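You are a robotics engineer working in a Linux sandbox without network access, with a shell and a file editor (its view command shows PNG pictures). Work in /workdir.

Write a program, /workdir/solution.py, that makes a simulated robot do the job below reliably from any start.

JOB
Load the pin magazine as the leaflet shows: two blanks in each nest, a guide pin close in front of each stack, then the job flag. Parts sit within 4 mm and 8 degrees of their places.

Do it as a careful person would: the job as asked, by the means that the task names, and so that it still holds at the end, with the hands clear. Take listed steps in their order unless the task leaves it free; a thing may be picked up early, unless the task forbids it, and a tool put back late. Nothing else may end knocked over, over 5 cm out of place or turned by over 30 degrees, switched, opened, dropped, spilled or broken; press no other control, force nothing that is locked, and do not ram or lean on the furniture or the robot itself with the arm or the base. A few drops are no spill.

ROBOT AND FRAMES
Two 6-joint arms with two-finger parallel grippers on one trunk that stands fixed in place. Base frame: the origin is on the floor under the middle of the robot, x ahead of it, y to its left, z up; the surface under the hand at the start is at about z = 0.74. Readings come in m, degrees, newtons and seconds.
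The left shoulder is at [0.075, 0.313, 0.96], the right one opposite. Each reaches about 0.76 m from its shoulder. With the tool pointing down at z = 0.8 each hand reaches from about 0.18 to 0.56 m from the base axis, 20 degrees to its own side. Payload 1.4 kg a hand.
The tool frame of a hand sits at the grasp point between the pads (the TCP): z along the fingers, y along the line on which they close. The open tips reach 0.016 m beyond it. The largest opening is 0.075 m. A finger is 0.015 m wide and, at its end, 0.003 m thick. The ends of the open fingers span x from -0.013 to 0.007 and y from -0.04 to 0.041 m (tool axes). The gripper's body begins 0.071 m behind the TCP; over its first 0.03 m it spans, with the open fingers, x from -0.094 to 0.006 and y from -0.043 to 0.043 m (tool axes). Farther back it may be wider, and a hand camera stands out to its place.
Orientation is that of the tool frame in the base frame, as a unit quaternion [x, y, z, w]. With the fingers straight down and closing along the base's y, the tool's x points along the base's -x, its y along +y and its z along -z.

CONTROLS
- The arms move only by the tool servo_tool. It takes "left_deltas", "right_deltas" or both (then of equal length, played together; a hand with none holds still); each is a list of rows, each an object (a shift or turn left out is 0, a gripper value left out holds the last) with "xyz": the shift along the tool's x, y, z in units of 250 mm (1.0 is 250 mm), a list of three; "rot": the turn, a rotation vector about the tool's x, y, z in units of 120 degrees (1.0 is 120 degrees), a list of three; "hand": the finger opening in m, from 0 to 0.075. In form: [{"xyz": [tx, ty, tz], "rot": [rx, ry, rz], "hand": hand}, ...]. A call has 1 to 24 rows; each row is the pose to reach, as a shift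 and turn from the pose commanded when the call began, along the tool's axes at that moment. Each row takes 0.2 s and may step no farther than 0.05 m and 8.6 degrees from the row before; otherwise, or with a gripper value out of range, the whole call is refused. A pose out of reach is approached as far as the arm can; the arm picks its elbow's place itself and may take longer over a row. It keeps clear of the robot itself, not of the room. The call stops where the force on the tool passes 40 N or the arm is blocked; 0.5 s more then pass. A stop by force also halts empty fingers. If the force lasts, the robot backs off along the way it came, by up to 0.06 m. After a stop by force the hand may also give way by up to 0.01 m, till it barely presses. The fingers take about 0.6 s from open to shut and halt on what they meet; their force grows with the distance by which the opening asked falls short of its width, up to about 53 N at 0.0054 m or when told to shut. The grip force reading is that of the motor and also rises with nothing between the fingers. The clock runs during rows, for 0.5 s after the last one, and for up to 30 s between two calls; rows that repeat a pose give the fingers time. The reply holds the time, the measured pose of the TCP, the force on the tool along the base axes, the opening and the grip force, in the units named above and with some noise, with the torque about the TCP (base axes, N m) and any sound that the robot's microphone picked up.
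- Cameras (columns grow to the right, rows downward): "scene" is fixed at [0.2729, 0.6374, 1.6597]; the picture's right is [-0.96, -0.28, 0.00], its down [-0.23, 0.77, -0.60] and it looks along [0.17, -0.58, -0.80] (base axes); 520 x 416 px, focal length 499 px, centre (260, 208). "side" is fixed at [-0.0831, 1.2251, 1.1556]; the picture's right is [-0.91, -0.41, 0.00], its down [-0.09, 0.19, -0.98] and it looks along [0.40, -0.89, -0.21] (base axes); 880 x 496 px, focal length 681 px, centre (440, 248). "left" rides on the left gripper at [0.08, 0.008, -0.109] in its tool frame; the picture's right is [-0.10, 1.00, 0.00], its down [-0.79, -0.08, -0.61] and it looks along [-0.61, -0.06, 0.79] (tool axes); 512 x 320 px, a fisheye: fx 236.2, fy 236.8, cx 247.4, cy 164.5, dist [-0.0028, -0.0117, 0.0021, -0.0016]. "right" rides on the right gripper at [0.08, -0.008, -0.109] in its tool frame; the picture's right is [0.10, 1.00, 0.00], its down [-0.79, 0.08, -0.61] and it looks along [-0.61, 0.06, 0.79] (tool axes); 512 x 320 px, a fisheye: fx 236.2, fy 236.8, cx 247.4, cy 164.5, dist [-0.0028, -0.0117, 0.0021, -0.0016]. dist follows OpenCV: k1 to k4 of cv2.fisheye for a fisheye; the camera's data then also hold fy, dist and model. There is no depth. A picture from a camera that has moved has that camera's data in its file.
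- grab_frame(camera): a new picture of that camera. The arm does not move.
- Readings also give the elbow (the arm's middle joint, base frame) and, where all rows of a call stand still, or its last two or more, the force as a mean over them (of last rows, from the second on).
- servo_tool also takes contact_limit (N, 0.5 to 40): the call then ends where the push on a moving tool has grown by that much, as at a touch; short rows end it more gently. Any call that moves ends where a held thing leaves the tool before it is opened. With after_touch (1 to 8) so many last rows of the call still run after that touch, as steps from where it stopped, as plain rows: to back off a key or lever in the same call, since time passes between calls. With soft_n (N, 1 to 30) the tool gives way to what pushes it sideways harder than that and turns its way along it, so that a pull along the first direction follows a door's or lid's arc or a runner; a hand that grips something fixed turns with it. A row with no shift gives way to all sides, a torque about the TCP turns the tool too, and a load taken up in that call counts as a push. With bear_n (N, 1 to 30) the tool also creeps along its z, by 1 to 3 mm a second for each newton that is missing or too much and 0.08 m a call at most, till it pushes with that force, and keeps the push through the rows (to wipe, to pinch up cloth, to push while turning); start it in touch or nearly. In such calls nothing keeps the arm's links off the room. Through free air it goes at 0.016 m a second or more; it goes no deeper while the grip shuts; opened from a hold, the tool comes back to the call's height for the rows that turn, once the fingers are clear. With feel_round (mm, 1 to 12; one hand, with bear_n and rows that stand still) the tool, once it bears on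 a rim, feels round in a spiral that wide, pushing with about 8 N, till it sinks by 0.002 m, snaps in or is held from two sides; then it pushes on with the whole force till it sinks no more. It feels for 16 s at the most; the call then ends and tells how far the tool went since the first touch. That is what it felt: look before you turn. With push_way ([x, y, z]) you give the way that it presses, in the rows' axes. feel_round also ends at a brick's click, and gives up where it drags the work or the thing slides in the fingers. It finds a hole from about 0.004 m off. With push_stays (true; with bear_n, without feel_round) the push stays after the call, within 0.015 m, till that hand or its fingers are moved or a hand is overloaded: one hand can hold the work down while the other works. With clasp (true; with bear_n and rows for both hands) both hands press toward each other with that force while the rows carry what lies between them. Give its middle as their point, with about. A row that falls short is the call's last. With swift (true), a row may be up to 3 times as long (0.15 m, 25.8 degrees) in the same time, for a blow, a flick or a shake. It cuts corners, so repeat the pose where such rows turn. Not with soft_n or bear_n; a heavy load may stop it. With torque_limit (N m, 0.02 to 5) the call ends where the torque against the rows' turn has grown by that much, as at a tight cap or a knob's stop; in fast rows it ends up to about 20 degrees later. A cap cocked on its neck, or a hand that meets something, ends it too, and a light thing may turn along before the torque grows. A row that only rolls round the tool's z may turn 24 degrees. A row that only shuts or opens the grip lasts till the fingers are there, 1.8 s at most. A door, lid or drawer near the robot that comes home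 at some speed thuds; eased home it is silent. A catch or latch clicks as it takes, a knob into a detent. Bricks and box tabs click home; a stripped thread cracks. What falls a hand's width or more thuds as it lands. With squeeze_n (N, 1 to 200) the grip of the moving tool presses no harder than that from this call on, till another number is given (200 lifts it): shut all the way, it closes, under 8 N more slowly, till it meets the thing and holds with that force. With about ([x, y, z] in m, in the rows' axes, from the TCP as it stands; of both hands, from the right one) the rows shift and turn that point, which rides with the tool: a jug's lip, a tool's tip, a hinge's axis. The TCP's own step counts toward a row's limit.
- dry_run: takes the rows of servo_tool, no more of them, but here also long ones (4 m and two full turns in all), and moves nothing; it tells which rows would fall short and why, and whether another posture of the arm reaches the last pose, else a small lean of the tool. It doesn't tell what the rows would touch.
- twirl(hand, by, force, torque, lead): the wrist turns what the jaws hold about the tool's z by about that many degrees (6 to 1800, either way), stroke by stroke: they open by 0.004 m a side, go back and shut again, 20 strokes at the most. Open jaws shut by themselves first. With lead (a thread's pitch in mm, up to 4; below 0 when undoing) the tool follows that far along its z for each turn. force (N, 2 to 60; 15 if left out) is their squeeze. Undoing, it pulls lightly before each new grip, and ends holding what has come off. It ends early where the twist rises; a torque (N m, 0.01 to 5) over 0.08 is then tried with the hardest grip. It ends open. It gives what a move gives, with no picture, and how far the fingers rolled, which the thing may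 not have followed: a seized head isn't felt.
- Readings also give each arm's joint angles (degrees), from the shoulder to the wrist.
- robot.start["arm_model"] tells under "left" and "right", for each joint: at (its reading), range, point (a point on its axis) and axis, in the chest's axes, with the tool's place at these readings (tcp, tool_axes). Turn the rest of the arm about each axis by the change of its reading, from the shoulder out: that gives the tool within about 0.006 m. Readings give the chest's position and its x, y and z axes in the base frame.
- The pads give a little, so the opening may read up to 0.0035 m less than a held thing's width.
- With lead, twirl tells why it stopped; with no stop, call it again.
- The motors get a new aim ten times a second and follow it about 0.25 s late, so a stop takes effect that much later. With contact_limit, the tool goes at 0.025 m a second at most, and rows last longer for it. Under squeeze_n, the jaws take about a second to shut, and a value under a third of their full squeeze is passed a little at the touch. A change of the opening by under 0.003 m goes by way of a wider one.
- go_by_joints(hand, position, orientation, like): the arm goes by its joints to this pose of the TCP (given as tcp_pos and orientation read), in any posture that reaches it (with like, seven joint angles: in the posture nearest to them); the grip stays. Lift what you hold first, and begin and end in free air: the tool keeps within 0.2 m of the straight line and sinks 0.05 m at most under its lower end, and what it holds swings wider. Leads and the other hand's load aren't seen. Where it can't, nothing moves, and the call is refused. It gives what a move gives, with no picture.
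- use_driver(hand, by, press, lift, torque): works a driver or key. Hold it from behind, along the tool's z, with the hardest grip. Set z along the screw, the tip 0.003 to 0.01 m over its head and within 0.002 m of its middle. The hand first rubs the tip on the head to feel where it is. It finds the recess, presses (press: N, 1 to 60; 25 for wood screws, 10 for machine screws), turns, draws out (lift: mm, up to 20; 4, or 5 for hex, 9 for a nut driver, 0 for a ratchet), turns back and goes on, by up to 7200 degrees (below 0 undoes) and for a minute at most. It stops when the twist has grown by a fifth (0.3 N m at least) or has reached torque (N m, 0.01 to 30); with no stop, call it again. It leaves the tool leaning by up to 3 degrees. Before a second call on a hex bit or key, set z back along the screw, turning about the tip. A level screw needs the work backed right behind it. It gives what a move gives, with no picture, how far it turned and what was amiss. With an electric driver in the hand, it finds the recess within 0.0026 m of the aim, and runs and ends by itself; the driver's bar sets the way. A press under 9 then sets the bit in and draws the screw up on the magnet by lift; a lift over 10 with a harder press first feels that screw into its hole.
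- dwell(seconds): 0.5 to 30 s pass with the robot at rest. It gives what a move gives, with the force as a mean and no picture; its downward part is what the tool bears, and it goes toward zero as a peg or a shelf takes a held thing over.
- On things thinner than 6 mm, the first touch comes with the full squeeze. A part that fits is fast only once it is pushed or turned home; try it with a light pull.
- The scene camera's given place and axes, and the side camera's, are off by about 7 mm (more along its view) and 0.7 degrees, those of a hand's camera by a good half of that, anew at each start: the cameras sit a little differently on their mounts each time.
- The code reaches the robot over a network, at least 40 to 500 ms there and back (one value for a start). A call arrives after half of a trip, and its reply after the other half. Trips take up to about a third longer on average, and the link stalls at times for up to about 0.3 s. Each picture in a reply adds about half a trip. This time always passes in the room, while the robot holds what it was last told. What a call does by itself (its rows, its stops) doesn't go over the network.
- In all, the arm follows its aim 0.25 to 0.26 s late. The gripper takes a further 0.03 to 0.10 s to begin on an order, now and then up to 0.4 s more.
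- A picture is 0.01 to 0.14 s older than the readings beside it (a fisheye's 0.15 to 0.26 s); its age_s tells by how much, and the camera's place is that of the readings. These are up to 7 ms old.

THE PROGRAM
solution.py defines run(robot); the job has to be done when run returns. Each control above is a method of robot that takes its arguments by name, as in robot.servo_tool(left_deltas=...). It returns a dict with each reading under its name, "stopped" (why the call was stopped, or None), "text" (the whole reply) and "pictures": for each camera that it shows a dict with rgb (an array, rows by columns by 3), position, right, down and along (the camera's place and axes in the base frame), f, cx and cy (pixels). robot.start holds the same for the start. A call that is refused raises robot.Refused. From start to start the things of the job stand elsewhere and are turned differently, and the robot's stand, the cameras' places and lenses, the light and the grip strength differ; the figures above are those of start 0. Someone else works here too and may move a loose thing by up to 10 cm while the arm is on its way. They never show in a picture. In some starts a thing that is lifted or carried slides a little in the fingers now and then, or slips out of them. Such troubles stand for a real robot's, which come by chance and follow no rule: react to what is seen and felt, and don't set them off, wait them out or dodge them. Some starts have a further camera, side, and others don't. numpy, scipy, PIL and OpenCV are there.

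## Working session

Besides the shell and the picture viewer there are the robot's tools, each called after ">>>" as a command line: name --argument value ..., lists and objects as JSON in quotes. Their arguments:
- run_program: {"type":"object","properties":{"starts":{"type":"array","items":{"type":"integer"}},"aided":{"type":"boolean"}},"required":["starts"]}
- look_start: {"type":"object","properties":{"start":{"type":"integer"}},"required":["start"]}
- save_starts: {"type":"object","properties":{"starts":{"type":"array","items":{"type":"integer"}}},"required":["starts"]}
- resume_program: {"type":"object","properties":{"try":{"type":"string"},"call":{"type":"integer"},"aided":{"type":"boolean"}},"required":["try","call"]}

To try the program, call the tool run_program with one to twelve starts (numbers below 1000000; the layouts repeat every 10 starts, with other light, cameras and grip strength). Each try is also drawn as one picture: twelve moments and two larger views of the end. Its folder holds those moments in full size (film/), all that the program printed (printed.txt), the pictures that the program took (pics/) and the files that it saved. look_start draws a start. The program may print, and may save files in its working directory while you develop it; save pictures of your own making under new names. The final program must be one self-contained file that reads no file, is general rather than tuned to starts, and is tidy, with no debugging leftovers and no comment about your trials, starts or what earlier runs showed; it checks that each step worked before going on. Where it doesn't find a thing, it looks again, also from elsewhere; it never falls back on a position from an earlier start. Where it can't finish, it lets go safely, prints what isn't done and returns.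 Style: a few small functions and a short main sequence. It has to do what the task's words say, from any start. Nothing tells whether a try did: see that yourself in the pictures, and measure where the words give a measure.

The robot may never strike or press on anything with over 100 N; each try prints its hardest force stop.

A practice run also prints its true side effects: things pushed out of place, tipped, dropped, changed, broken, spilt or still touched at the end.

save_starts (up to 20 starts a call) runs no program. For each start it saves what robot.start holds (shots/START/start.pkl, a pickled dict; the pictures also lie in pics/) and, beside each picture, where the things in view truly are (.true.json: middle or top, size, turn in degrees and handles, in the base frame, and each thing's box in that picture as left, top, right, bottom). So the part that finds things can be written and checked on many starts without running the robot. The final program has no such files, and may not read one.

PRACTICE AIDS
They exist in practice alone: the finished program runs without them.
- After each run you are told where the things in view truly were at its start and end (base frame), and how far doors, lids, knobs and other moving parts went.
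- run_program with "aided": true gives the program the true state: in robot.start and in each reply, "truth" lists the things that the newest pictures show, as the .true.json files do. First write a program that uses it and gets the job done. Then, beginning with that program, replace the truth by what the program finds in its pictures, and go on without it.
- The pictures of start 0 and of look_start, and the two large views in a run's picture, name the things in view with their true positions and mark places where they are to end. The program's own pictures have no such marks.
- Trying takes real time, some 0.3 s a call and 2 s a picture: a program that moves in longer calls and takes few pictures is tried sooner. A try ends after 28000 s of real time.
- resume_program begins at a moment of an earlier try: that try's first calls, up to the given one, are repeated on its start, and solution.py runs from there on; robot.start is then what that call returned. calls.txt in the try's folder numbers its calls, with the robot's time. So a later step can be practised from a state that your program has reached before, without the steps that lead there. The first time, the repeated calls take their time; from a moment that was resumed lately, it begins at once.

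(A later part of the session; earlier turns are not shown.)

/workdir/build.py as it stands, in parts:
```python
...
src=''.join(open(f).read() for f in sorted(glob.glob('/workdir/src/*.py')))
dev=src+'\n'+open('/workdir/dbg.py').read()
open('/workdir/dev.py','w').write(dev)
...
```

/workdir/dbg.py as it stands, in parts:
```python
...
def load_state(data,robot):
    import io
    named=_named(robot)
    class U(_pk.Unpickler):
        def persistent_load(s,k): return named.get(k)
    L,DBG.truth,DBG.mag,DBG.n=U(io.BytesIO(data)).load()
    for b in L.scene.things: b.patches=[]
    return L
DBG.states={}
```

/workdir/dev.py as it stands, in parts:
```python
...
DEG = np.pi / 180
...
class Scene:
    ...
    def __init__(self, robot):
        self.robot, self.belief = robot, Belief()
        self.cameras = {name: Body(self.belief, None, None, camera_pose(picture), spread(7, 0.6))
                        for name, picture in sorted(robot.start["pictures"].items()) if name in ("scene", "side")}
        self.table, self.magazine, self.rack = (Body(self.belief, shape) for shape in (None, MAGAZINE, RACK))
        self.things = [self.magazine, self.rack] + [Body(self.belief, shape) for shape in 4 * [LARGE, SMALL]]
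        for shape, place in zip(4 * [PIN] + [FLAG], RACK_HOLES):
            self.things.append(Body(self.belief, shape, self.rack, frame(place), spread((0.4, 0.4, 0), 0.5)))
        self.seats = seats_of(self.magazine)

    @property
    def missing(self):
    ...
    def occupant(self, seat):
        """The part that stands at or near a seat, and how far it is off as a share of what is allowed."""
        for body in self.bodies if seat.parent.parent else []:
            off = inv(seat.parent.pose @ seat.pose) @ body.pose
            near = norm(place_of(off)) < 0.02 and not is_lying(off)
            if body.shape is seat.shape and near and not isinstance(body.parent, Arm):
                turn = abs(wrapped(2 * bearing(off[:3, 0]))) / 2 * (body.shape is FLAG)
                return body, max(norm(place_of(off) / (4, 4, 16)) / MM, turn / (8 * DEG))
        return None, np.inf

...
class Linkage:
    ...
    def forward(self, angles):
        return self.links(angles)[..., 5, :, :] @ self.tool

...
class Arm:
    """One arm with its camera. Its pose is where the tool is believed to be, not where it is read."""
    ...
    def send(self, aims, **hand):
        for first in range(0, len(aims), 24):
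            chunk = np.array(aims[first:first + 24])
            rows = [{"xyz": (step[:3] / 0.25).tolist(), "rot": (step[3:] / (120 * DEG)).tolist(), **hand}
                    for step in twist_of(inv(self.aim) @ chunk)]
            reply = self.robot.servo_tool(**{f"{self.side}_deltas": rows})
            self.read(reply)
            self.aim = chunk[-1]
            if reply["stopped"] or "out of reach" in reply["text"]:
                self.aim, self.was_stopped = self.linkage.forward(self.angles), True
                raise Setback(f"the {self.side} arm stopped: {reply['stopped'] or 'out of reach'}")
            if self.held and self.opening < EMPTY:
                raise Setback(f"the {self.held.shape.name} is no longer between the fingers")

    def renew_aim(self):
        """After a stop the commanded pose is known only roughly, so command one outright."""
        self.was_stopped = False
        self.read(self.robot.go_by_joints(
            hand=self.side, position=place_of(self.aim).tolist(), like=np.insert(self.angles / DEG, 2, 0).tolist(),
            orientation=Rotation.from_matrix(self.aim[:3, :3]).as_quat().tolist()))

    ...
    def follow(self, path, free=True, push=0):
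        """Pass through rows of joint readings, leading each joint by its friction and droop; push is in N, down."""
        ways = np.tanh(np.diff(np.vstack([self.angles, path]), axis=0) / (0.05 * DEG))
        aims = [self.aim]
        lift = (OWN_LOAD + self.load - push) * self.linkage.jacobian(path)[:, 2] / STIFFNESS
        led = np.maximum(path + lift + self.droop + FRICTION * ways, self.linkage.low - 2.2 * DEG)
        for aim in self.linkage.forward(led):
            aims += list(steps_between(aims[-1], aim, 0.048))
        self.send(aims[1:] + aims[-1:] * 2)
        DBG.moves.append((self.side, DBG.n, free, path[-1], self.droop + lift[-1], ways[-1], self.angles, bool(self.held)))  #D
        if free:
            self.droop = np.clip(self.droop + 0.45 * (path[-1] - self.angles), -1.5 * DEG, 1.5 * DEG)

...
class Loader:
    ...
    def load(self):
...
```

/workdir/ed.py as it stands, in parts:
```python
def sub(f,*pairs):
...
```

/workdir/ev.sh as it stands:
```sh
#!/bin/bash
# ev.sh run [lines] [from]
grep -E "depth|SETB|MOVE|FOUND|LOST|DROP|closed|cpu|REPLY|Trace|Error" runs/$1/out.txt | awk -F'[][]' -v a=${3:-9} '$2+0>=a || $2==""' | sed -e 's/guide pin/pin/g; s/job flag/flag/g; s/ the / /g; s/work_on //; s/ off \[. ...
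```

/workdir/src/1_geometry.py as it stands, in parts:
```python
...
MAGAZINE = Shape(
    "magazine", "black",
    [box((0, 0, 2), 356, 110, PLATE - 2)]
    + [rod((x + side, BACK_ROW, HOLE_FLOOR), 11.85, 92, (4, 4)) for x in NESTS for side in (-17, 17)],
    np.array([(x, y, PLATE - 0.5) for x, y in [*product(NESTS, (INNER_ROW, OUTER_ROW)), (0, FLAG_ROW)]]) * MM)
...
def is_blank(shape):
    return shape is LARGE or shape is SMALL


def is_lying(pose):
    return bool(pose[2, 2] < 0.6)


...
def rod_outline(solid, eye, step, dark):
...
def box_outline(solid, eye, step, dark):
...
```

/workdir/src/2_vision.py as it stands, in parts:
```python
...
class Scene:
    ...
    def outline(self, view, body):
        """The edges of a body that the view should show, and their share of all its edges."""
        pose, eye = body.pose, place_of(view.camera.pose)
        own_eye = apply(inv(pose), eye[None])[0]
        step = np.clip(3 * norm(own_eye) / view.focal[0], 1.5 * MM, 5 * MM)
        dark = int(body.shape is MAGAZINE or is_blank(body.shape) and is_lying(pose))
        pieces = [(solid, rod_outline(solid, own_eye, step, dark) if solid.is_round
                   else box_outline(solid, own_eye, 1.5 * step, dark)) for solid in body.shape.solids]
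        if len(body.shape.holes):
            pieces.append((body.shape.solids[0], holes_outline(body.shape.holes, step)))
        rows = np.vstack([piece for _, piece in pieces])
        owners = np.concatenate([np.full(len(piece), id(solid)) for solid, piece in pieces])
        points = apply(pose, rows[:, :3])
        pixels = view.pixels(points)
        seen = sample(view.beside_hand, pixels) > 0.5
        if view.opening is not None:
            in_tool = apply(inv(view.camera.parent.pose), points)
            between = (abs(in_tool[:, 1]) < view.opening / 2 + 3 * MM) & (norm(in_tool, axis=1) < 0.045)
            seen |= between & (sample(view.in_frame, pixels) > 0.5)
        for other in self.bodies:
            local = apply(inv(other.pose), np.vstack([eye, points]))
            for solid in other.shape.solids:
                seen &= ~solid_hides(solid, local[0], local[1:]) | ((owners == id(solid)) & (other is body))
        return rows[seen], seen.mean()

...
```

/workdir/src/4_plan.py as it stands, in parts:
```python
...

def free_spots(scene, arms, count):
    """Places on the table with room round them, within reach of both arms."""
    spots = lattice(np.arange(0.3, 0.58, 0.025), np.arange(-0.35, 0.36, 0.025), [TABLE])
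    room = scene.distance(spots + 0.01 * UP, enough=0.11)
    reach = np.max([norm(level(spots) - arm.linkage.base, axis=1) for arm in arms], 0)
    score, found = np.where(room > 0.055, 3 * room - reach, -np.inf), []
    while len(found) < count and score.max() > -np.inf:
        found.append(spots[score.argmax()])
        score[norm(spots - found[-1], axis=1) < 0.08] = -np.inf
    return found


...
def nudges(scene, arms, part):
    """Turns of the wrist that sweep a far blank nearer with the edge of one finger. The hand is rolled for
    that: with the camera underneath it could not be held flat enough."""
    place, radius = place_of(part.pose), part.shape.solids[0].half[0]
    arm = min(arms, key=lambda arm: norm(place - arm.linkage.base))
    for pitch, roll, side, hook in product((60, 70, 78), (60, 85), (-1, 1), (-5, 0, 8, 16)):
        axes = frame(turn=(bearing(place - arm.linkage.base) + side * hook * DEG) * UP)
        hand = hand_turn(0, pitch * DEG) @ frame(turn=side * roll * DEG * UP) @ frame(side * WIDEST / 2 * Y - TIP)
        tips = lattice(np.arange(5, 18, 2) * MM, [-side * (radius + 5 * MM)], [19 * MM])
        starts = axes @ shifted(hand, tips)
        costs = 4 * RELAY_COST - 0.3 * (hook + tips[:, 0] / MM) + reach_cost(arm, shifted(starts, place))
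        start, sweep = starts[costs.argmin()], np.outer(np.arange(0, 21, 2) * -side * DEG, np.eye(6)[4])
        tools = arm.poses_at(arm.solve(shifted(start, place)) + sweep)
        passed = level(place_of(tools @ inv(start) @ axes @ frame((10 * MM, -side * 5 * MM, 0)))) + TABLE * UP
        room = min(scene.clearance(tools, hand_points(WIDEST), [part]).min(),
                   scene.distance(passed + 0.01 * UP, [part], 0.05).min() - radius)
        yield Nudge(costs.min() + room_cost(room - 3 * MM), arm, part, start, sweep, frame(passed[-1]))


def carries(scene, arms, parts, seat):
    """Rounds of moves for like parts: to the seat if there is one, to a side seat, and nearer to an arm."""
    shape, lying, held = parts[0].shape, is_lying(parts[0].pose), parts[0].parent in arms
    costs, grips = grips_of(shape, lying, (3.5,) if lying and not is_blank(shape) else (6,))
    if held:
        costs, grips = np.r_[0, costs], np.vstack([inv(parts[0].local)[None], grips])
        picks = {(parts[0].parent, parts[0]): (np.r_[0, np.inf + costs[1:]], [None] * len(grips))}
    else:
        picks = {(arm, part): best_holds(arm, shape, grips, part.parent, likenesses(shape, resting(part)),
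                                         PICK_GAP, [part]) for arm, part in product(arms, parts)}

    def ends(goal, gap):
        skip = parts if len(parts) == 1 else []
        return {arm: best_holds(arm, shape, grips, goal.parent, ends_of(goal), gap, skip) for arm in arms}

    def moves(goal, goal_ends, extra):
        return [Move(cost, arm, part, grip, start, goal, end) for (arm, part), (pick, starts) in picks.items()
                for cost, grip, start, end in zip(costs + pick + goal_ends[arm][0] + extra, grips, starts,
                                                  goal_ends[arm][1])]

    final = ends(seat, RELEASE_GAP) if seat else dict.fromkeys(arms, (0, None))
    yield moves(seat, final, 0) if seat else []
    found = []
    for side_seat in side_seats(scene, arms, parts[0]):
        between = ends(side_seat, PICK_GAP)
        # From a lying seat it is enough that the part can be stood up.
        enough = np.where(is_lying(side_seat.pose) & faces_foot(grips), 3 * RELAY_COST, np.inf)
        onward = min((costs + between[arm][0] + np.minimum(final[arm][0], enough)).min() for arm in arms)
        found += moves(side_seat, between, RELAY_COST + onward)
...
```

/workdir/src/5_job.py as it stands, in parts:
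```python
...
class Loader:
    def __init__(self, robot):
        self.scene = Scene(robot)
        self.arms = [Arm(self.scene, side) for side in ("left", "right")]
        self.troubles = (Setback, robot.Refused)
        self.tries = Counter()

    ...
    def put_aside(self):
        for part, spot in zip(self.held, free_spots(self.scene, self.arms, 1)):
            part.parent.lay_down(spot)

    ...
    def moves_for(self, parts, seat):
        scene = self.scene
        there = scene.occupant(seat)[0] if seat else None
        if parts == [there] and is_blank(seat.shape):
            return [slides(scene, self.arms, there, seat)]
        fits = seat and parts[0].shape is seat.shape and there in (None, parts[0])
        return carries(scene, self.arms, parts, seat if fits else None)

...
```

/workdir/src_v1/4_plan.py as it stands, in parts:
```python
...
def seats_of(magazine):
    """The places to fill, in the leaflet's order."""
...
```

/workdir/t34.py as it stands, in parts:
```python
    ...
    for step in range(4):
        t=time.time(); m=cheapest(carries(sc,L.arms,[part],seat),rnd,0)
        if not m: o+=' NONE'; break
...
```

View /workdir/v/a.png

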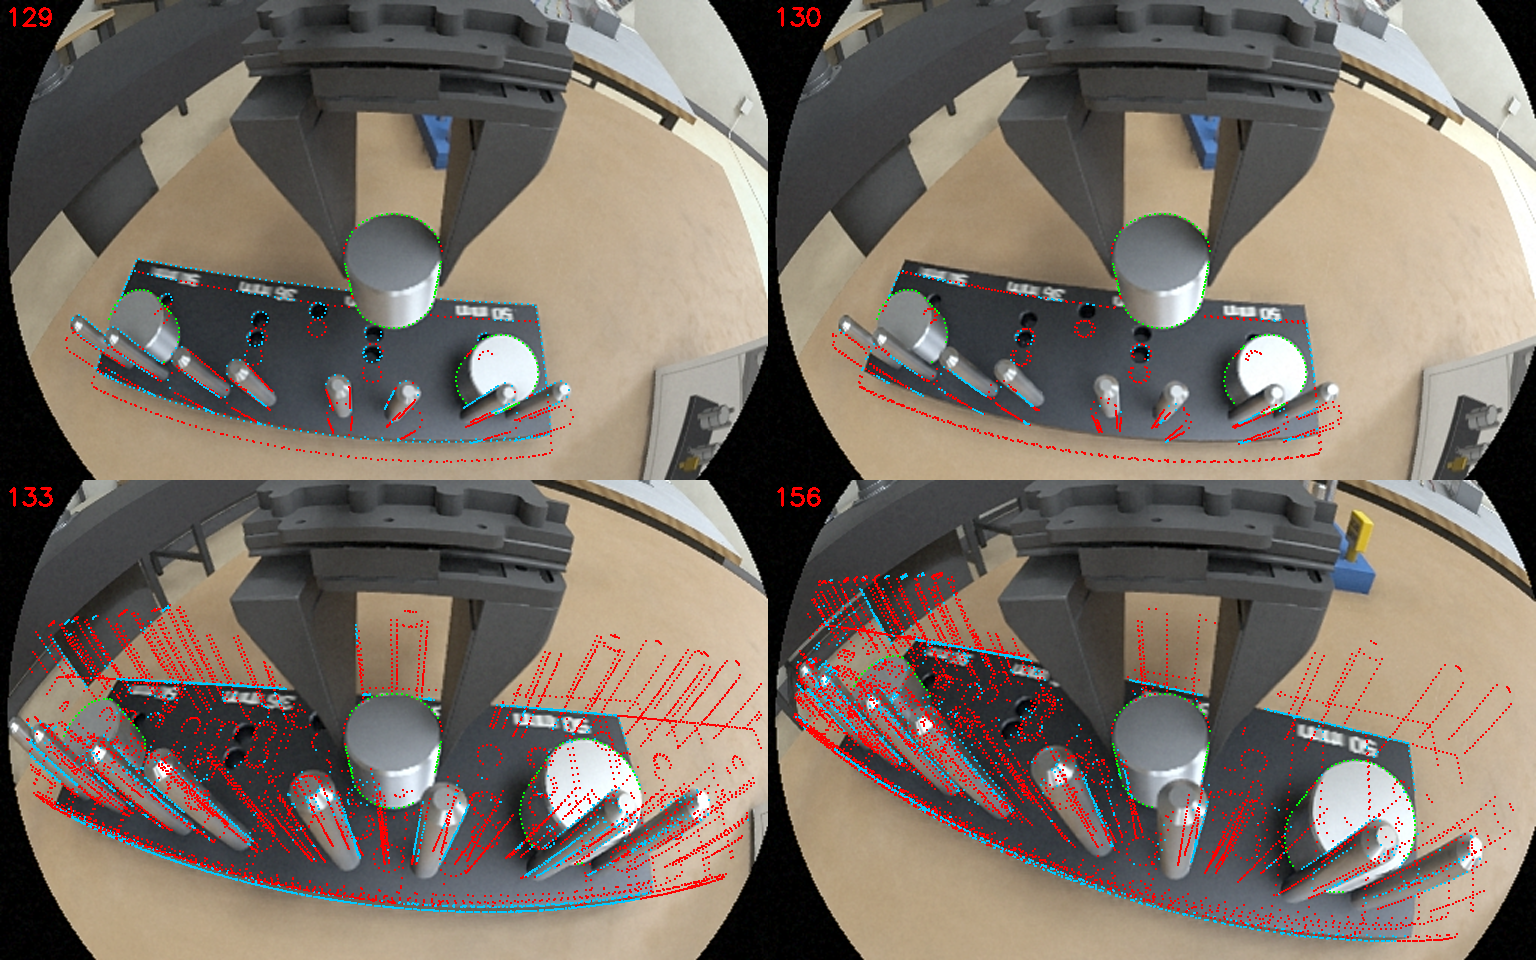

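```bash
cd /workdir && export OMP_NUM_THREADS=1 OPENBLAS_NUM_THREADS=1; grep -n "rod_outline\|dark" src_v4/2_vision.py src_v4/1_geometry.py | cut -c1-170 | head -5; python - <<'E'
from ed import sub
sub(2,"""        dark = int(body.shape is MAGAZINE or is_blank(body.shape) and is_lying(pose))
        pieces = [(solid, rod_outline(solid, own_eye, step, dark) if solid.is_round
                   else box_outline(solid, own_eye, 1.5 * step, dark)) for solid in body.shape.solids]
""","""        pieces = [(solid, rod_outline(solid, own_eye, step, int(is_blank(body.shape) and is_lying(pose)))
                   if solid.is_round else box_outline(solid, own_eye, 1.5 * step, int(body.shape is MAGAZINE)))
                  for solid in body.shape.solids]
""")
E
python build.py dev; python ts.py 'range(20)' scene | cut -c1-80; ./lg.sh 030_start68 260 380 see 170 | cut -c1-110 | grep -v "^ see ma"; cat t13.py
```

```text
src_v4/2_vision.py:342:        pieces = [(solid, rod_outline(solid, own_eye, step) if solid.is_round
src_v4/1_geometry.py:236:# (1: brighter outside, -1: darker outside, 0: any change of colour).
src_v4/1_geometry.py:253:def rod_outline(solid, eye, step):
src_v4/1_geometry.py:276:def box_outline(solid, eye, step, dark):
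src_v4/1_geometry.py:284:            rows += [line_edge(a, b, faces[i], step, dark), line_edge(a + top, b + top, faces[i], 2 * step, -dark)]
0 15 ['sm'] [] ma0.87 ra1.00
1 15 ['sm'] [] ma0.95 ra0.94
2 15 ['ma'] [] ra0.97
3 15 ['sm', 'sm'] [] ma0.91 ra0.92
10 15 ['ra'] [] ma0.74
14 15 ['la'] [] ma0.88 ma0.88 ra0.76
15 15 ['ma', 'sm', 'sm'] [] ra0.78
16 15 ['la', 'sm'] [] ma0.99 ma0.74 ma0.99 ra1.00
18 15 ['ra'] [] ma0.95 ma0.93
 see (2.6) (2.2) (2.9) (2.7) (7.3) (5.5) (4.9) (4.9) ma!0.79/0.5/371 ma0.79/0.5/371 la0.90/0.8/103 la1.00/0.5/
[268] left est [-127. 6.6 72.4] tilt 0.9 | e [-0.5 -0.7 0.4] tt 1 F [0.4 -0.5 -0.4]
 see (3.7) (2.2) (2.5) (2.8) (2.7) (7.7) (6.1) (5.2) ma0.81/0.4/378 la0.85/0.4/103 la0.96/0.5/51 sm1.00/0.2/63
[277] left est [-125.9 5.1 72.7] tilt 0.6 | e [-0.7 -0.3 -0.3] tt 1 F [-0.4 -0.2 -1.1]
[277] SETBACK work_on the left hand stays 5 mm off its goal
Setback: the left hand stays 5 mm off its goal.
[278] MOVE the upper blank of nest 1 left 0.2 pitch 46 spin 10 tip [-1.1 0.1 11.5] off [0. 0. 0.]
[282] left est [-120.8 -16.1 137.6] tilt 1.3 | e [-0.8 -0.9 0.6] tt 1 F [-5.3 1.6 -1.3]
[284] left est [-124.1 -13.4 78.7] tilt 1.0 | e [-1.1 -0.9 0.7] tt 1 F [0. -0.5 -0.9]
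 see (12.3) (7.9) (6.2) (4.0) (4.5) (4.6) (4.7) (4.2) ma0.81/0.7/386 la0.89/0.6/103 la1.00/0.5/53 sm0.94/0.2/6
[294] left est [-127.6 6.8 72.7] tilt 1.5 | e [-0.2 -0.9 -0.3] tt 2 F [3.2 -1.8 -0.6]
 see (3.1) (2.1) (2.2) (2.4) (7.4) (5.3) (5.3) (5.3) ma0.81/0.4/374 la0.85/0.4/103 la0.98/0.5/51 sm0.98/0.1/63
[303] left est [-126.1 5. 72.8] tilt 0.6 | e [-0.9 -0.4 -0.2] tt 1 F [-1. 0. -1.5]
 see (5.3) (4.4) (2.9) (1.9) (2.1) (2.2) (2.3) (6.8) ma!0.79/0.3/384 ma0.79/0.3/384 la0.88/0.3/103 la1.00/0.5/
[312] left est [-125. 4.1 72.4] tilt 0.6 | e [-0.7 -0.9 0.4] tt 1 F [-3.8 1.5 -0.2]
 see (6.9) (4.8) (4.9) (4.8) (4.8) (4.7) (2.9) (2.6) ma0.82/0.7/364 la0.93/0.7/103 la1.00/0.6/54 sm1.00/0.1/63
[321] left est [-127.4 7.2 72.9] tilt 2.2 | e [-0. -0.4 -0.1] tt 2 F [5.2 -2.5 -0.8]
[326] left est [-125.7 7.4 72.] tilt 0.0 | e [-0.5 -0.2 -0.] tt 0 F [-0.1 -0.3 -2.4]
[326] MOVE the upper blank of nest 1 left 0.5 slide pitch 52 spin 0 tip [-0.5 0. 12.] off [-0. 0. 0.]
[330] left est [-125.5 7.1 72.] tilt 0.0 | e [-0.3 -0.5 -0.] tt 0 F [-1.7 0.3 1.2]
[332] left est [-125.5 7.2 72.] tilt 0.0 | e [-0.3 -0.5 -0.] tt 0 F [-0.6 -0.4 1.]
 see (8.1) (7.0) (6.7) (5.4) (6.9) (7.4) (7.4) (7.4) (8.7) (4.7) (5.8) (3.7) (4.5) (4.5) (4.5) (4.4) ma!0.79/0
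[350] left est [-125.4 7.3 72.] tilt 0.0 | e [-0.3 -0.4 -0.] tt 0 F [0.8 -0.6 -0.5]
 see (4.4) (6.1) (6.1) (5.3) (8.6) (9.2) (9.1) (9.5) ma!0.76/0.6/412 ma!0.76/0.4/412 ma0.76/0.5/412 la0.84/1.7
[359] left est [-125.3 7.3 72.] tilt 0.0 | e [-1. 0.1 -0.] tt 0 F [-1.9 1.3 -0.4]
 see (8.1) (8.1) (8.0) (7.9) (7.9) (7.8) (7.7) (7.7) ma!0.75/0.6/412 ma!0.76/0.5/412 ma0.77/0.7/412 la0.85/1.3
[368] left est [-125.3 7.4 72.] tilt 0.0 | e [-1. 0.2 -0.] tt 0 F [0.9 -0.3 -0.9]
 see (7.6) (7.6) (7.6) (7.5) (7.5) (7.5) (7.5) (7.5) ma!0.79/0.6/412 ma!0.79/0.4/412 ma0.79/0.6/412 la!0.80/1.
[377] left est [-125.2 7.5 72.] tilt 0.0 | e [-0.9 0.3 -0.] tt 0 F [0.9 0.2 -1.2]
[377] SETBACK work_on the left hand stays 6 mm off its goal
Setback: the left hand stays 6 mm off its goal.
[377] MOVE the upper blank of nest 1 left 0.4 slide pitch 52 spin 0 tip [-0.5 0. 12.] off [-0. 0. 0.]
from dev import *
import pickle,sys,glob
d=sorted(glob.glob(f'runs/*{sys.argv[1]}'))[-1]; start,log=pickle.load(open(d+'/rec.pkl','rb')); moves,_=pickle.load(open(d+'/dbg.pkl','rb'))
side=sys.argv[2]; L=Linkage(start,side); M={m[1]:m for m in moves if m[0]==side}
np.set_printoptions(precision=1,suppress=True,linewidth=220)
for n in range(int(sys.argv[3]),int(sys.argv[4])+1):
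    name,k,a=log[n-1]
    if f'{side}_tcp_pos' not in a: print(n,name,{c:(p['age_s'],np.round(p['position'],4)*1e3) for c,p in a['pictures'].items()},[(t['name'],t['centre']) for t in a.get('truth',[]) if t['centre'][2]>.82]); continue
    q=np.array(a[f'{side}_joint angles'])[JOINTS]; rows=k.get(f'{side}_deltas',[])
    print(n,len(rows),'t',a['time'],'tcp',np.array(a[f'{side}_tcp_pos'])*1e3,'q',q,'want-q',(M[n][3]/DEG-q) if n in M else '', 'dr',M[n][4]/DEG if n in M else '','F',a[f'{side}_ft_force'], a['text'].split('\n')[0][:150] if 'done' not in a['text'].split('\n')[0] else '')
```

```bash
cd /workdir && export OMP_NUM_THREADS=1 OPENBLAS_NUM_THREADS=1; python t13.py 030_start68 left 239 267 | grep -v grab | sed 's/ t [0-9.]* / /; s/  */ /g' | cut -c1-190; echo;  python t13.py 030_start68 left 355 364 | grep -v grab | sed 's/ t [0-9.]* / /; s/  */ /g' | cut -c1-190
```

```text
239 6 tcp [597.8 11.6 828.4] q [ 24. 58.9 58.8 22.8 69. -20.8] want-q [-0.1 0.4 -1.5 0.3 -0.3 -0.2] dr [-0.4 0.6 -2.1 -0. -0. 0.9] F [-0.3, -0.6, 0.0] time: 438.4
241 5 tcp [602.6 -0.9 822.8] q [ 24.9 62.2 53.9 24. 69.2 -20.1] want-q [-0.2 1. -2.7 0.9 0.2 -0. ] dr [-0.4 0.5 -2.1 -0. -0.1 0.8] F [-5.7, 2.5, -1.7] time: 440.6
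242 3 tcp [604.5 -2.1 823. ] q [ 24.9 62.5 53.5 23.7 69.1 -20.1] want-q [-0.1 1.2 -2.5 0.4 -0.3 0. ] dr [-0.4 0.5 -2.1 -0.1 -0.1 0.8] F [-3.5, 1.8, -0.1] time: 441.8
243 3 tcp [604.5 -3.7 822.6] q [ 24.9 62.7 53.2 23.6 68.6 -20.1] want-q [-0.1 0.9 -1.8 0.1 0.2 0. ] dr [-0.4 0.5 -2.1 -0.1 -0.2 0.8] F [-1.7, 0.8, -0.4] time: 443.1
244 3 tcp [605.7 -3.1 822.7] q [ 24.9 62.7 53.2 23.4 69.1 -20.1] want-q [-0.1 0.8 -1.8 0.3 -0.3 0. ] dr [-0.4 0.5 -2.1 -0.1 -0.1 0.8] F [-2.3, 2.1, -0.7] time: 444.4
245 3 tcp [605.7 -3.1 822.7] q [ 24.9 62.7 53.3 23.3 69. -19.8] want-q [-0. 0.8 -1.7 0.2 0.1 0.2] dr [-0.5 0.5 -2.1 -0.1 -0.2 0.8] F [1.0, 0.8, -1.0] time: 445.6
246 3 tcp [605.6 -3.1 822.6] q [ 24.9 62.7 53.3 23.3 69. -19.8] want-q [-0.1 0.7 -1.6 0.1 0. 0. ] dr [-0.4 0.5 -2.1 -0.1 -0.2 0.9] F [0.3, -1.0, 0.1] time: 446.9
247 3 tcp [605.6 -3.1 822.5] q [ 24.9 62.7 53.3 23.3 69. -19.8] want-q [-0.1 0.7 -1.6 0.1 0. 0. ] dr [-0.4 0.5 -2.1 -0.1 -0.2 0.9] F [0.5, 0.0, 0.6] time: 448.1
248 3 tcp [605.7 -3.1 822.5] q [ 24.9 62.7 53.3 23.3 69. -19.8] want-q [-0.1 0.7 -1.6 0.1 0. 0. ] dr [-0.4 0.5 -2.1 -0.1 -0.2 0.9] F [0.5, 0.8, -0.1] time: 449.4
249 3 tcp [605.7 -3.2 822.5] q [ 24.9 62.7 53.3 23.3 69. -19.8] want-q [-0.1 0.7 -1.6 0. 0. 0. ] dr [-0.4 0.5 -2.1 -0.1 -0.2 0.9] F [0.2, 0.6, -0.6] time: 450.7
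251 3 tcp [605.8 -4. 822.9] q [ 24.9 62.7 53.3 23.1 69.1 -19.3] want-q [-0.1 0.7 -1.6 0.2 -0.1 -0. ] dr [-0.4 0.5 -2.1 -0.1 -0.2 0.9] F [3.2, -1.5, -0.8] time: 452.6
252 3 tcp [608.7 -4.7 822.9] q [ 24.9 62.3 54.7 20.9 69. -19.4] want-q [-0. 0.4 -1.4 1. 0.1 0.1] dr [-0.5 0.5 -2.1 -0.1 -0.2 0.9] F [4.5, -1.5, -0.9] time: 453.9
253 3 tcp [608.8 -4.7 823. ] q [ 24.9 62.3 54.8 20.8 69. -19.4] want-q [-0.1 0. -0.4 0.1 0. -0. ] dr [-0.4 0.5 -2.1 -0.1 -0.2 0.9] F [4.3, -1.6, 0.1] time: 455.1
254 3 tcp [608.8 -4.6 823. ] q [ 24.9 62.3 54.8 20.8 69. -19.4] want-q [-0.1 -0. -0.3 -0. 0. -0. ] dr [-0.4 0.5 -2.1 -0.1 -0.2 0.9] F [4.3, -1.5, -1.0] time: 456.4
255 3 tcp [608.8 -4.6 823. ] q [ 24.9 62.3 54.8 20.8 69. -19.4] want-q [-0.1 -0. -0.3 -0. 0. -0. ] dr [-0.4 0.5 -2.1 -0.1 -0.2 0.9] F [3.4, -1.1, -1.0] time: 457.7
256 3 tcp [608.7 -4.6 823. ] q [ 24.9 62.3 54.8 20.8 69. -19.4] want-q [-0.1 -0. -0.3 -0. 0. -0. ] dr [-0.4 0.5 -2.1 -0.1 -0.2 0.9] F [4.9, -1.9, -1.4] time: 459.0
257 3 tcp [608.5 -4.8 823. ] q [ 24.9 61.9 55.7 19.9 69.1 -19.4] want-q [-0.1 0.4 -1.2 0.9 -0.1 -0.1] dr [-0.4 0.5 -2.1 -0.1 -0.2 0.9] F [5.4, -1.1, -0.8] time: 460.3
258 3 tcp [608.5 -4.8 822.8] q [ 24.9 61.5 56.8 18.7 69. -19.2] want-q [-0. 0.4 -1.4 1.2 0.1 -0. ] dr [-0.5 0.5 -2.1 -0.1 -0.2 0.9] F [2.4, 0.0, -0.9] time: 461.5
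260 3 tcp [608.9 -5.1 823.1] q [ 24.9 61.4 57. 18.3 69.3 -18.6] want-q [-0.1 0.1 -0.5 0.4 -0. -0. ] dr [-0.4 0.5 -2.1 -0.1 -0.2 0.9] F [5.2, -2.0, -1.1] time: 463.4
261 3 tcp [607.7 -5.1 823.2] q [ 24.9 61.1 57.7 17.9 69.2 -18.6] want-q [-0. 0.3 -1.1 0.8 0.1 0. ] dr [-0.5 0.5 -2.1 -0.1 -0.2 0.9] F [2.9, -0.9, -2.4] time: 464.7
262 3 tcp [608.2 -4.9 823.1] q [ 24.9 60.9 58.2 17.2 69.2 -18.7] want-q [-0. 0.1 -0.8 0.7 -0. -0.2] dr [-0.5 0.5 -2.1 -0.2 -0.1 0.9] F [3.9, -1.8, -0.7] time: 465.9
263 3 tcp [604.4 -3.1 823.5] q [ 24.9 62.2 54. 23. 69.2 -18.7] want-q [-0. 1.2 -2.4 0.7 -0. 0. ] dr [-0.5 0.5 -2.1 -0.1 -0.1 0.8] F [-4.8, 1.8, -1.3] time: 467.2
264 3 tcp [605.8 -3.8 823.6] q [ 24.9 62.2 54.3 22.3 69.2 -19. ] want-q [-0. 1.1 -2.2 0.7 0. -0.1] dr [-0.5 0.5 -2.1 -0.1 -0.1 0.8] F [0.6, 0.2, -1.5] time: 468.5
265 3 tcp [606.3 -4. 823.2] q [ 24.9 62.2 54.5 21.7 69.1 -19. ] want-q [-0. 0.8 -1.7 0.6 0.1 -0. ] dr [-0.5 0.5 -2.1 -0.1 -0.1 0.8] F [1.1, -0.9, -0.8] time: 469.7
266 3 tcp [606.6 -3.5 822.7] q [ 24.9 62.3 54.5 21.8 69.1 -19.5] want-q [-0. 0.4 -1.1 -0. -0. 0.2] dr [-0.5 0.5 -2.1 -0.1 -0.1 0.7] F [-2.5, 1.0, -0.7] time: 471.0
267 3 tcp [607.6 -4.1 822.5] q [ 24.9 62.2 54.9 21. 69.1 -19.4] want-q [-0.1 0.6 -1.6 0.8 0. 0.1] dr [-0.4 0.5 -2.1 -0.1 -0.1 0.8] F [0.4, -0.5, -0.4] time: 472.2

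355 3 tcp [601.1 -0.9 812.1] q [ 22.5 61.8 60.2 15.7 58.2 -26.9] want-q [-0. -0.1 -1.5 0.2 -0. 0. ] dr [-0.6 1.3 -1.6 1.1 0.2 0.7] F [0.5, -0.3, -0.7] time: 583.7
356 3 tcp [601.3 -0.7 812.2] q [ 22.5 61.8 60.2 15.7 58.2 -26.8] want-q [-0. -0. -1.4 0. -0. 0.1] dr [-0.6 1.3 -1.6 1.1 0.2 0.7] F [0.7, -0.7, -1.1] time: 585.0
357 3 tcp [600.8 -0.4 812.4] q [ 22.5 61.8 60.1 16. 58.2 -26.8] want-q [-0. -0. -1.5 0. 0. 0. ] dr [-0.6 1.3 -1.6 1.1 0.2 0.8] F [-1.0, -0.3, -0.7] time: 586.2
358 3 tcp [601.9 -0.7 813.8] q [ 22.5 61.8 59.8 16.1 58.2 -26.8] want-q [-0. -0. -1.2 -0.1 -0. 0. ] dr [-0.6 1.3 -1.6 1.1 0.2 0.8] F [-1.9, 1.3, -0.4] time: 587.5
360 3 tcp [601.4 -1.3 814.2] q [ 22.5 61.8 59.8 16. 58.2 -26.4] want-q [-0.1 -0. -1.3 0.1 0. -0.1] dr [-0.6 1.3 -1.6 1.1 0.2 0.8] F [-0.1, 0.0, -0.8] time: 589.6
361 3 tcp [601.8 -0.9 814.2] q [ 22.5 61.8 59.8 16. 58.2 -26.7] want-q [-0. -0.1 -1.2 0.1 -0. 0. ] dr [-0.6 1.3 -1.6 1.1 0.2 0.7] F [1.3, -0.2, -0.3] time: 590.9
362 3 tcp [601.8 -0.9 814.3] q [ 22.5 61.8 59.8 16. 58.2 -26.7] want-q [-0. -0.1 -1.2 0.1 -0. 0. ] dr [-0.6 1.3 -1.6 1.1 0.2 0.7] F [1.0, 0.0, 0.5] time: 592.1
363 3 tcp [601.8 -1. 814.3] q [ 22.5 61.8 59.8 16. 58.2 -26.7] want-q [-0. -0.1 -1.2 0.1 -0. 0. ] dr [-0.6 1.3 -1.6 1.1 0.2 0.7] F [-0.9, -0.7, -0.4] time: 593.4
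364 3 tcp [601.9 -1. 814.4] q [ 22.5 61.8 59.8 16. 58.2 -26.7] want-q [-0. -0.1 -1.2 0.1 -0. 0. ] dr [-0.6 1.3 -1.6 1.1 0.2 0.7] F [1.0, -0.3, -0.5] time: 594.7
```

```bash
cd /workdir && export OMP_NUM_THREADS=1 OPENBLAS_NUM_THREADS=1; python - <<'E'
import pickle,numpy as np
np.set_printoptions(precision=1,suppress=True,linewidth=200)
for run in ('030_start68','030_start67','030_start65','030_start63'):
    moves,_=pickle.load(open(f'runs/{run}/dbg.pkl','rb'))
    for side in ('left','right'):
        M=[m for m in moves if m[0]==side and m[2]]
        if run.endswith('68') and side=='left':
            for m in [m for m in M if 38<m[1]<135][::2]: print(m[1],np.degrees(m[4]),np.degrees(m[3]-m[6]))
        D=np.degrees([m[4] for m in M]); print(run,side,D.mean(0),D.std(0))
E
```

```text
41 [-0.1 -0.6 -0.8 -1.5 -0.3 -0.1] [ 0.1 -0.5 -0.1  1.   0.2 -0.1]
43 [-0.  -1.3 -0.3 -1.  -0.4 -0.1] [ 0.3  0.2  1.1 -1.   0.2 -0. ]
47 [ 0.  -1.  -0.1 -1.5 -0.3 -0.2] [-0.   0.5 -0.5  0.3  0.   0.4]
53 [-0.  -0.   0.1 -0.2 -0.   0. ] [-0.1 -0.7  0.  -0.1 -0.2 -0.2]
57 [-0.  -0.3  0.1  0.1 -0.  -0.1] [ 0.1  0.3  0.3 -0.2 -0.2  0.1]
132 [-0.1  0.1 -0.4  0.   0.1  0.3] [ 0.1 -0.  -0.3  0.3  0.3  0.5]
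030_start68 left [-0.6  1.  -1.7  0.6  0.   0.8] [0.1 0.3 0.3 0.4 0.2 0.2]
030_start68 right [-0.  -0.2 -0.3 -0.1  0.1 -0. ] [0.1 0.3 0.2 0.4 0.3 0.1]
030_start67 left [-0.1 -0.1 -0.4 -0.  -0.1 -0. ] [0.1 0.3 0.5 0.4 0.4 0.1]
030_start67 right [ 0.  -0.3 -0.3 -0.7 -0.2  0. ] [0.1 0.4 0.5 0.6 0.2 0.1]
030_start65 left [ 0.  -0.3 -0.2 -0.2  0.  -0. ] [0.1 0.4 0.4 0.4 0.3 0.1]
030_start65 right [-0.1 -0.2 -0.4 -0.5 -0.1 -0.1] [0.1 0.4 0.5 0.6 0.2 0.1]
030_start63 left [-0.  -0.3 -0.  -0.3  0.1 -0. ] [0.1 0.3 0.5 0.5 0.5 0.1]
030_start63 right [-0.  -0.4 -0.2 -0.4 -0.2 -0.1] [0.1 0.4 0.5 0.6 0.3 0.1]
```

```bash
cd /workdir && export OMP_NUM_THREADS=1 OPENBLAS_NUM_THREADS=1; python - <<'E'
from ed import sub
sub(3,"""                self.aim, self.was_stopped = self.linkage.forward(self.angles), True
""","""                for arm in self.scene.arms:
                    arm.aim, arm.was_stopped = arm.linkage.forward(arm.angles), True
""","After a stop the commanded pose is known only roughly","After a stop of either arm the commanded pose is known only roughly",
"-1.5 * DEG, 1.5 * DEG)","-2.2 * DEG, 2.2 * DEG)")
sub(2,"""        self.seats = seats_of(self.magazine)
""","""        self.seats = seats_of(self.magazine)
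        self.arms = [Arm(self, side) for side in ("left", "right")]
""","/ (4, 4, 16))","/ (4, 3.3, 16))")
sub(5,"""        self.arms = [Arm(self.scene, side) for side in ("left", "right")]
""","""        self.arms = self.scene.arms
""")
sub('/workdir/dbg.py',"    for b in L.scene.things: b.patches=[]\n","    for b in L.scene.things: b.patches=[]\n    L.scene.arms=L.arms\n")
E
sed -i 's/(scene, arms, /(scene, /; s/(scene, self.arms, /(scene, /; s/(self.scene, self.arms, /(self.scene, /' src/4_plan.py src/5_job.py; sed -i 's/ in arms\b/ in scene.arms/g; s/min(arms, /min(scene.arms, /; s/product(arms, /product(scene.arms, /; s/fromkeys(arms, /fromkeys(scene.arms, /' src/4_plan.py; grep -n "[^.]arms" src/4_plan.py; sed -i 's/carries(sc,L.arms,/carries(sc,/' t34.py; python build.py dev; ./ev.sh 030_start67 60 330 | grep -v closed | cut -c1-100; grep -h depth runs/030_start6[0134569]/out.txt | awk '{$1="";$2=""; printf "%s |", $0}' | sed 's/  */ /g' | cut -c1-2200
```

```text
105:    """Places on the table with room round them, within reach of both arms."""
[342] MOVE upper blank of nest 3 right 5.0 pitch 59 spin -10 tip [ 0.6 0. 20. ]
[368] MOVE upper blank of nest 3 left 1.5 slide pitch 0 spin -180 tip [-4.5 0. 12. ]
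[399] MOVE pin of nest 1 left 1.4 pitch 35 spin -180 tip [-2.6 0. 77. ]
[426] depth -0.5 [-0.4 0.2 -4.8]
[429] depth -0.5 [ -0.4 0.1 -11.8]
[432] MOVE pin of nest 4 left 2.1 pitch 52 spin -170 tip [-0.5 0. 77. ]
[454] depth -0.5 [-0.2 0.5 -2.8]
[456] depth -0.5 [ 0.1 0.2 -2.8]
[464] depth -1.2 [-0.3 0.2 -3.6]
[466] depth -1.2 [ 0. -0.3 -5.9]
[477] depth 0.2 [-0.4 -0.1 -8.9]
[479] depth 0.2 [ -0.1 -0.4 -11.2]
[482] MOVE pin of nest 2 left 1.5 pitch 35 spin -180 tip [-2.6 0. 77. ]
[492] REPLY {'stopped': 'stopped in row 8 (left hand): held thing left tool; commanded pose is now m
[492] SETBACK left arm stopped: stopped in row 8 (left hand): held thing left tool; commanded pose i
[493] SETBACK grip pin is no longer between fingers
[498] FOUND pin est [ 86. 259.4 52. ] tilt 0.5 yaw -126 | est-true [ 0. 1.9 -0. ] true tilt 0 yaw -1
[498] MOVE pin of nest 2 left 1.5 pitch 35 spin -180 tip [-2.6 0. 77. ]
[528] depth -0.5 [-0.5 0.5 -4.7]
[531] depth -0.5 [ -0.2 0.1 -12.6]
[534] MOVE pin of nest 3 left 1.4 pitch 35 spin -180 tip [-2.6 0. 77. ]
[566] depth -0.5 [-0.3 -0.2 -5.2]
[569] depth -0.5 [ -0.2 -0.2 -10.4]
[572] MOVE flag left 2.8 pitch 0 spin -90 tip [-0. -4.5 46. ]
[596] depth -0.5 [ 3.1 -1.9 -0.4]
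[605] depth -1.2 [-0.3 -0.3 -4.7]
[607] depth -1.2 [ -0. -0.7 -16.5]
[622] cpu 118
 -0.5 [-0. -0.7 -4.9] | -0.5 [ 0.1 -0.3 -11. ] | -0.5 [-0.4 -0. -7.9] | -0.5 [ -0.2 0.4 -12.2] | -0.5 [-0.1 -0.3 -6.1] | -0.5 [ -0.2 0. -11.9] | -0.5 [ 0. -0.3 -5.7] | -0.5 [ -0. 0. -10.7] | -0.5 [-0.3 0.3 -5.3] | -0.5 [ -0. 0.7 -17.5] | -0.5 [-0.7 -0.7 -7.4] | -0.5 [ -0.7 -0.4 -11.4] | -0.5 [-0.2 -0.2 -3.9] | -0.5 [ 0. -0.1 -12. ] | -0.5 [-0.3 -0.2 -5. ] | -0.5 [ -0.4 -0.1 -11.4] | -0.5 [-0.9 -1.2 -6.6] | -0.5 [ -1. -1.1 -11.7] | -0.5 [-0.1 0.4 -8.3] | -0.5 [ -0.1 0.5 -17.4] | -0.5 [-0.7 -0.3 -7.5] | -0.5 [ -0.5 0.3 -12.4] | -0.5 [-0.5 0.5 -7.1] | -0.5 [ -1.9 3.6 -20.8] | -0.5 [-0.5 -0.3 -5. ] | -0.5 [ -0.2 -0.2 -10.9] | -0.5 [-0.4 0.3 -9.3] | -0.5 [ 0.1 0.4 -10.3] | -0.5 [ -0.6 -0.1 -11.8] | -0.5 [ -0. 0. -18.6] | -0.5 [-0.3 0.2 -5.7] | -0.5 [ -0.2 0.3 -10.5] | -0.5 [-0.2 -0.1 -0.9] | -1.2 [-0.4 -0.3 -3.1] | -1.2 [ -0.4 -0. -11.5] | -0.5 [-0.3 -0.1 -4.9] | -0.5 [ -0.2 0.3 -10.4] | -0.5 [-0.5 0.1 -5.7] | -0.5 [ -0.5 0.2 -12.6] | -0.5 [-0.4 0.2 -9. ] | -0.5 [ -0.4 0.7 -18. ] | -0.5 [-0.2 -0.1 -5.9] | -0.5 [ -0.3 0.1 -13.1] | -0.5 [-0.7 1.5 -9.1] | -0.5 [ -0.3 1. -10. ] | -0.5 [-0.5 -0.1 -6.8] | -0.5 [ -0.3 0.4 -12.1] | -0.5 [-0. 0.1 -6.1] | -0.5 [ -0. 0.2 -13.2] | -0.5 [ 0.5 -0.1 -6.6] | -0.5 [ 0.7 -0. -17.9] | -0.5 [-0.5 -0.1 -4.1] | -0.5 [ -0.5 0.5 -11.5] | -0.5 [ 0. 0. -4.8] | -0.5 [ -0.1 0.4 -11.3] | -0.5 [-0.2 -0.6 -4.3] | -0.5 [ -0.1 0. -11.3] | -0.5 [-0.4 -0. -6.3] | -0.5 [ -0.5 0.3 -11.5] | -0.5 [ 0.2 2.1 -7.7] | -0.5 [ -3.1 2.3 -15.3] | -0.5 [-0.6 -0.5 -6.9] | -0.5 [ -0.2 -0.4 -12.7] | -0.5 [-0.2 -0.4 -7.3] | -0.5 [ -0.2 0.2 -12.5] | -0.5 [-0.4 -0.3 -7.4] | -0.5 [ -0.4 -0. -12.6] | -0.5 [-0.5 -0.6 -6.8] | -0.5 [ -0.7 -0.3 -12.7] | -0.5 [-0.3 -0.1 -7.4] | -0.5 [ -0.3 0.2 -17.4] |
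```

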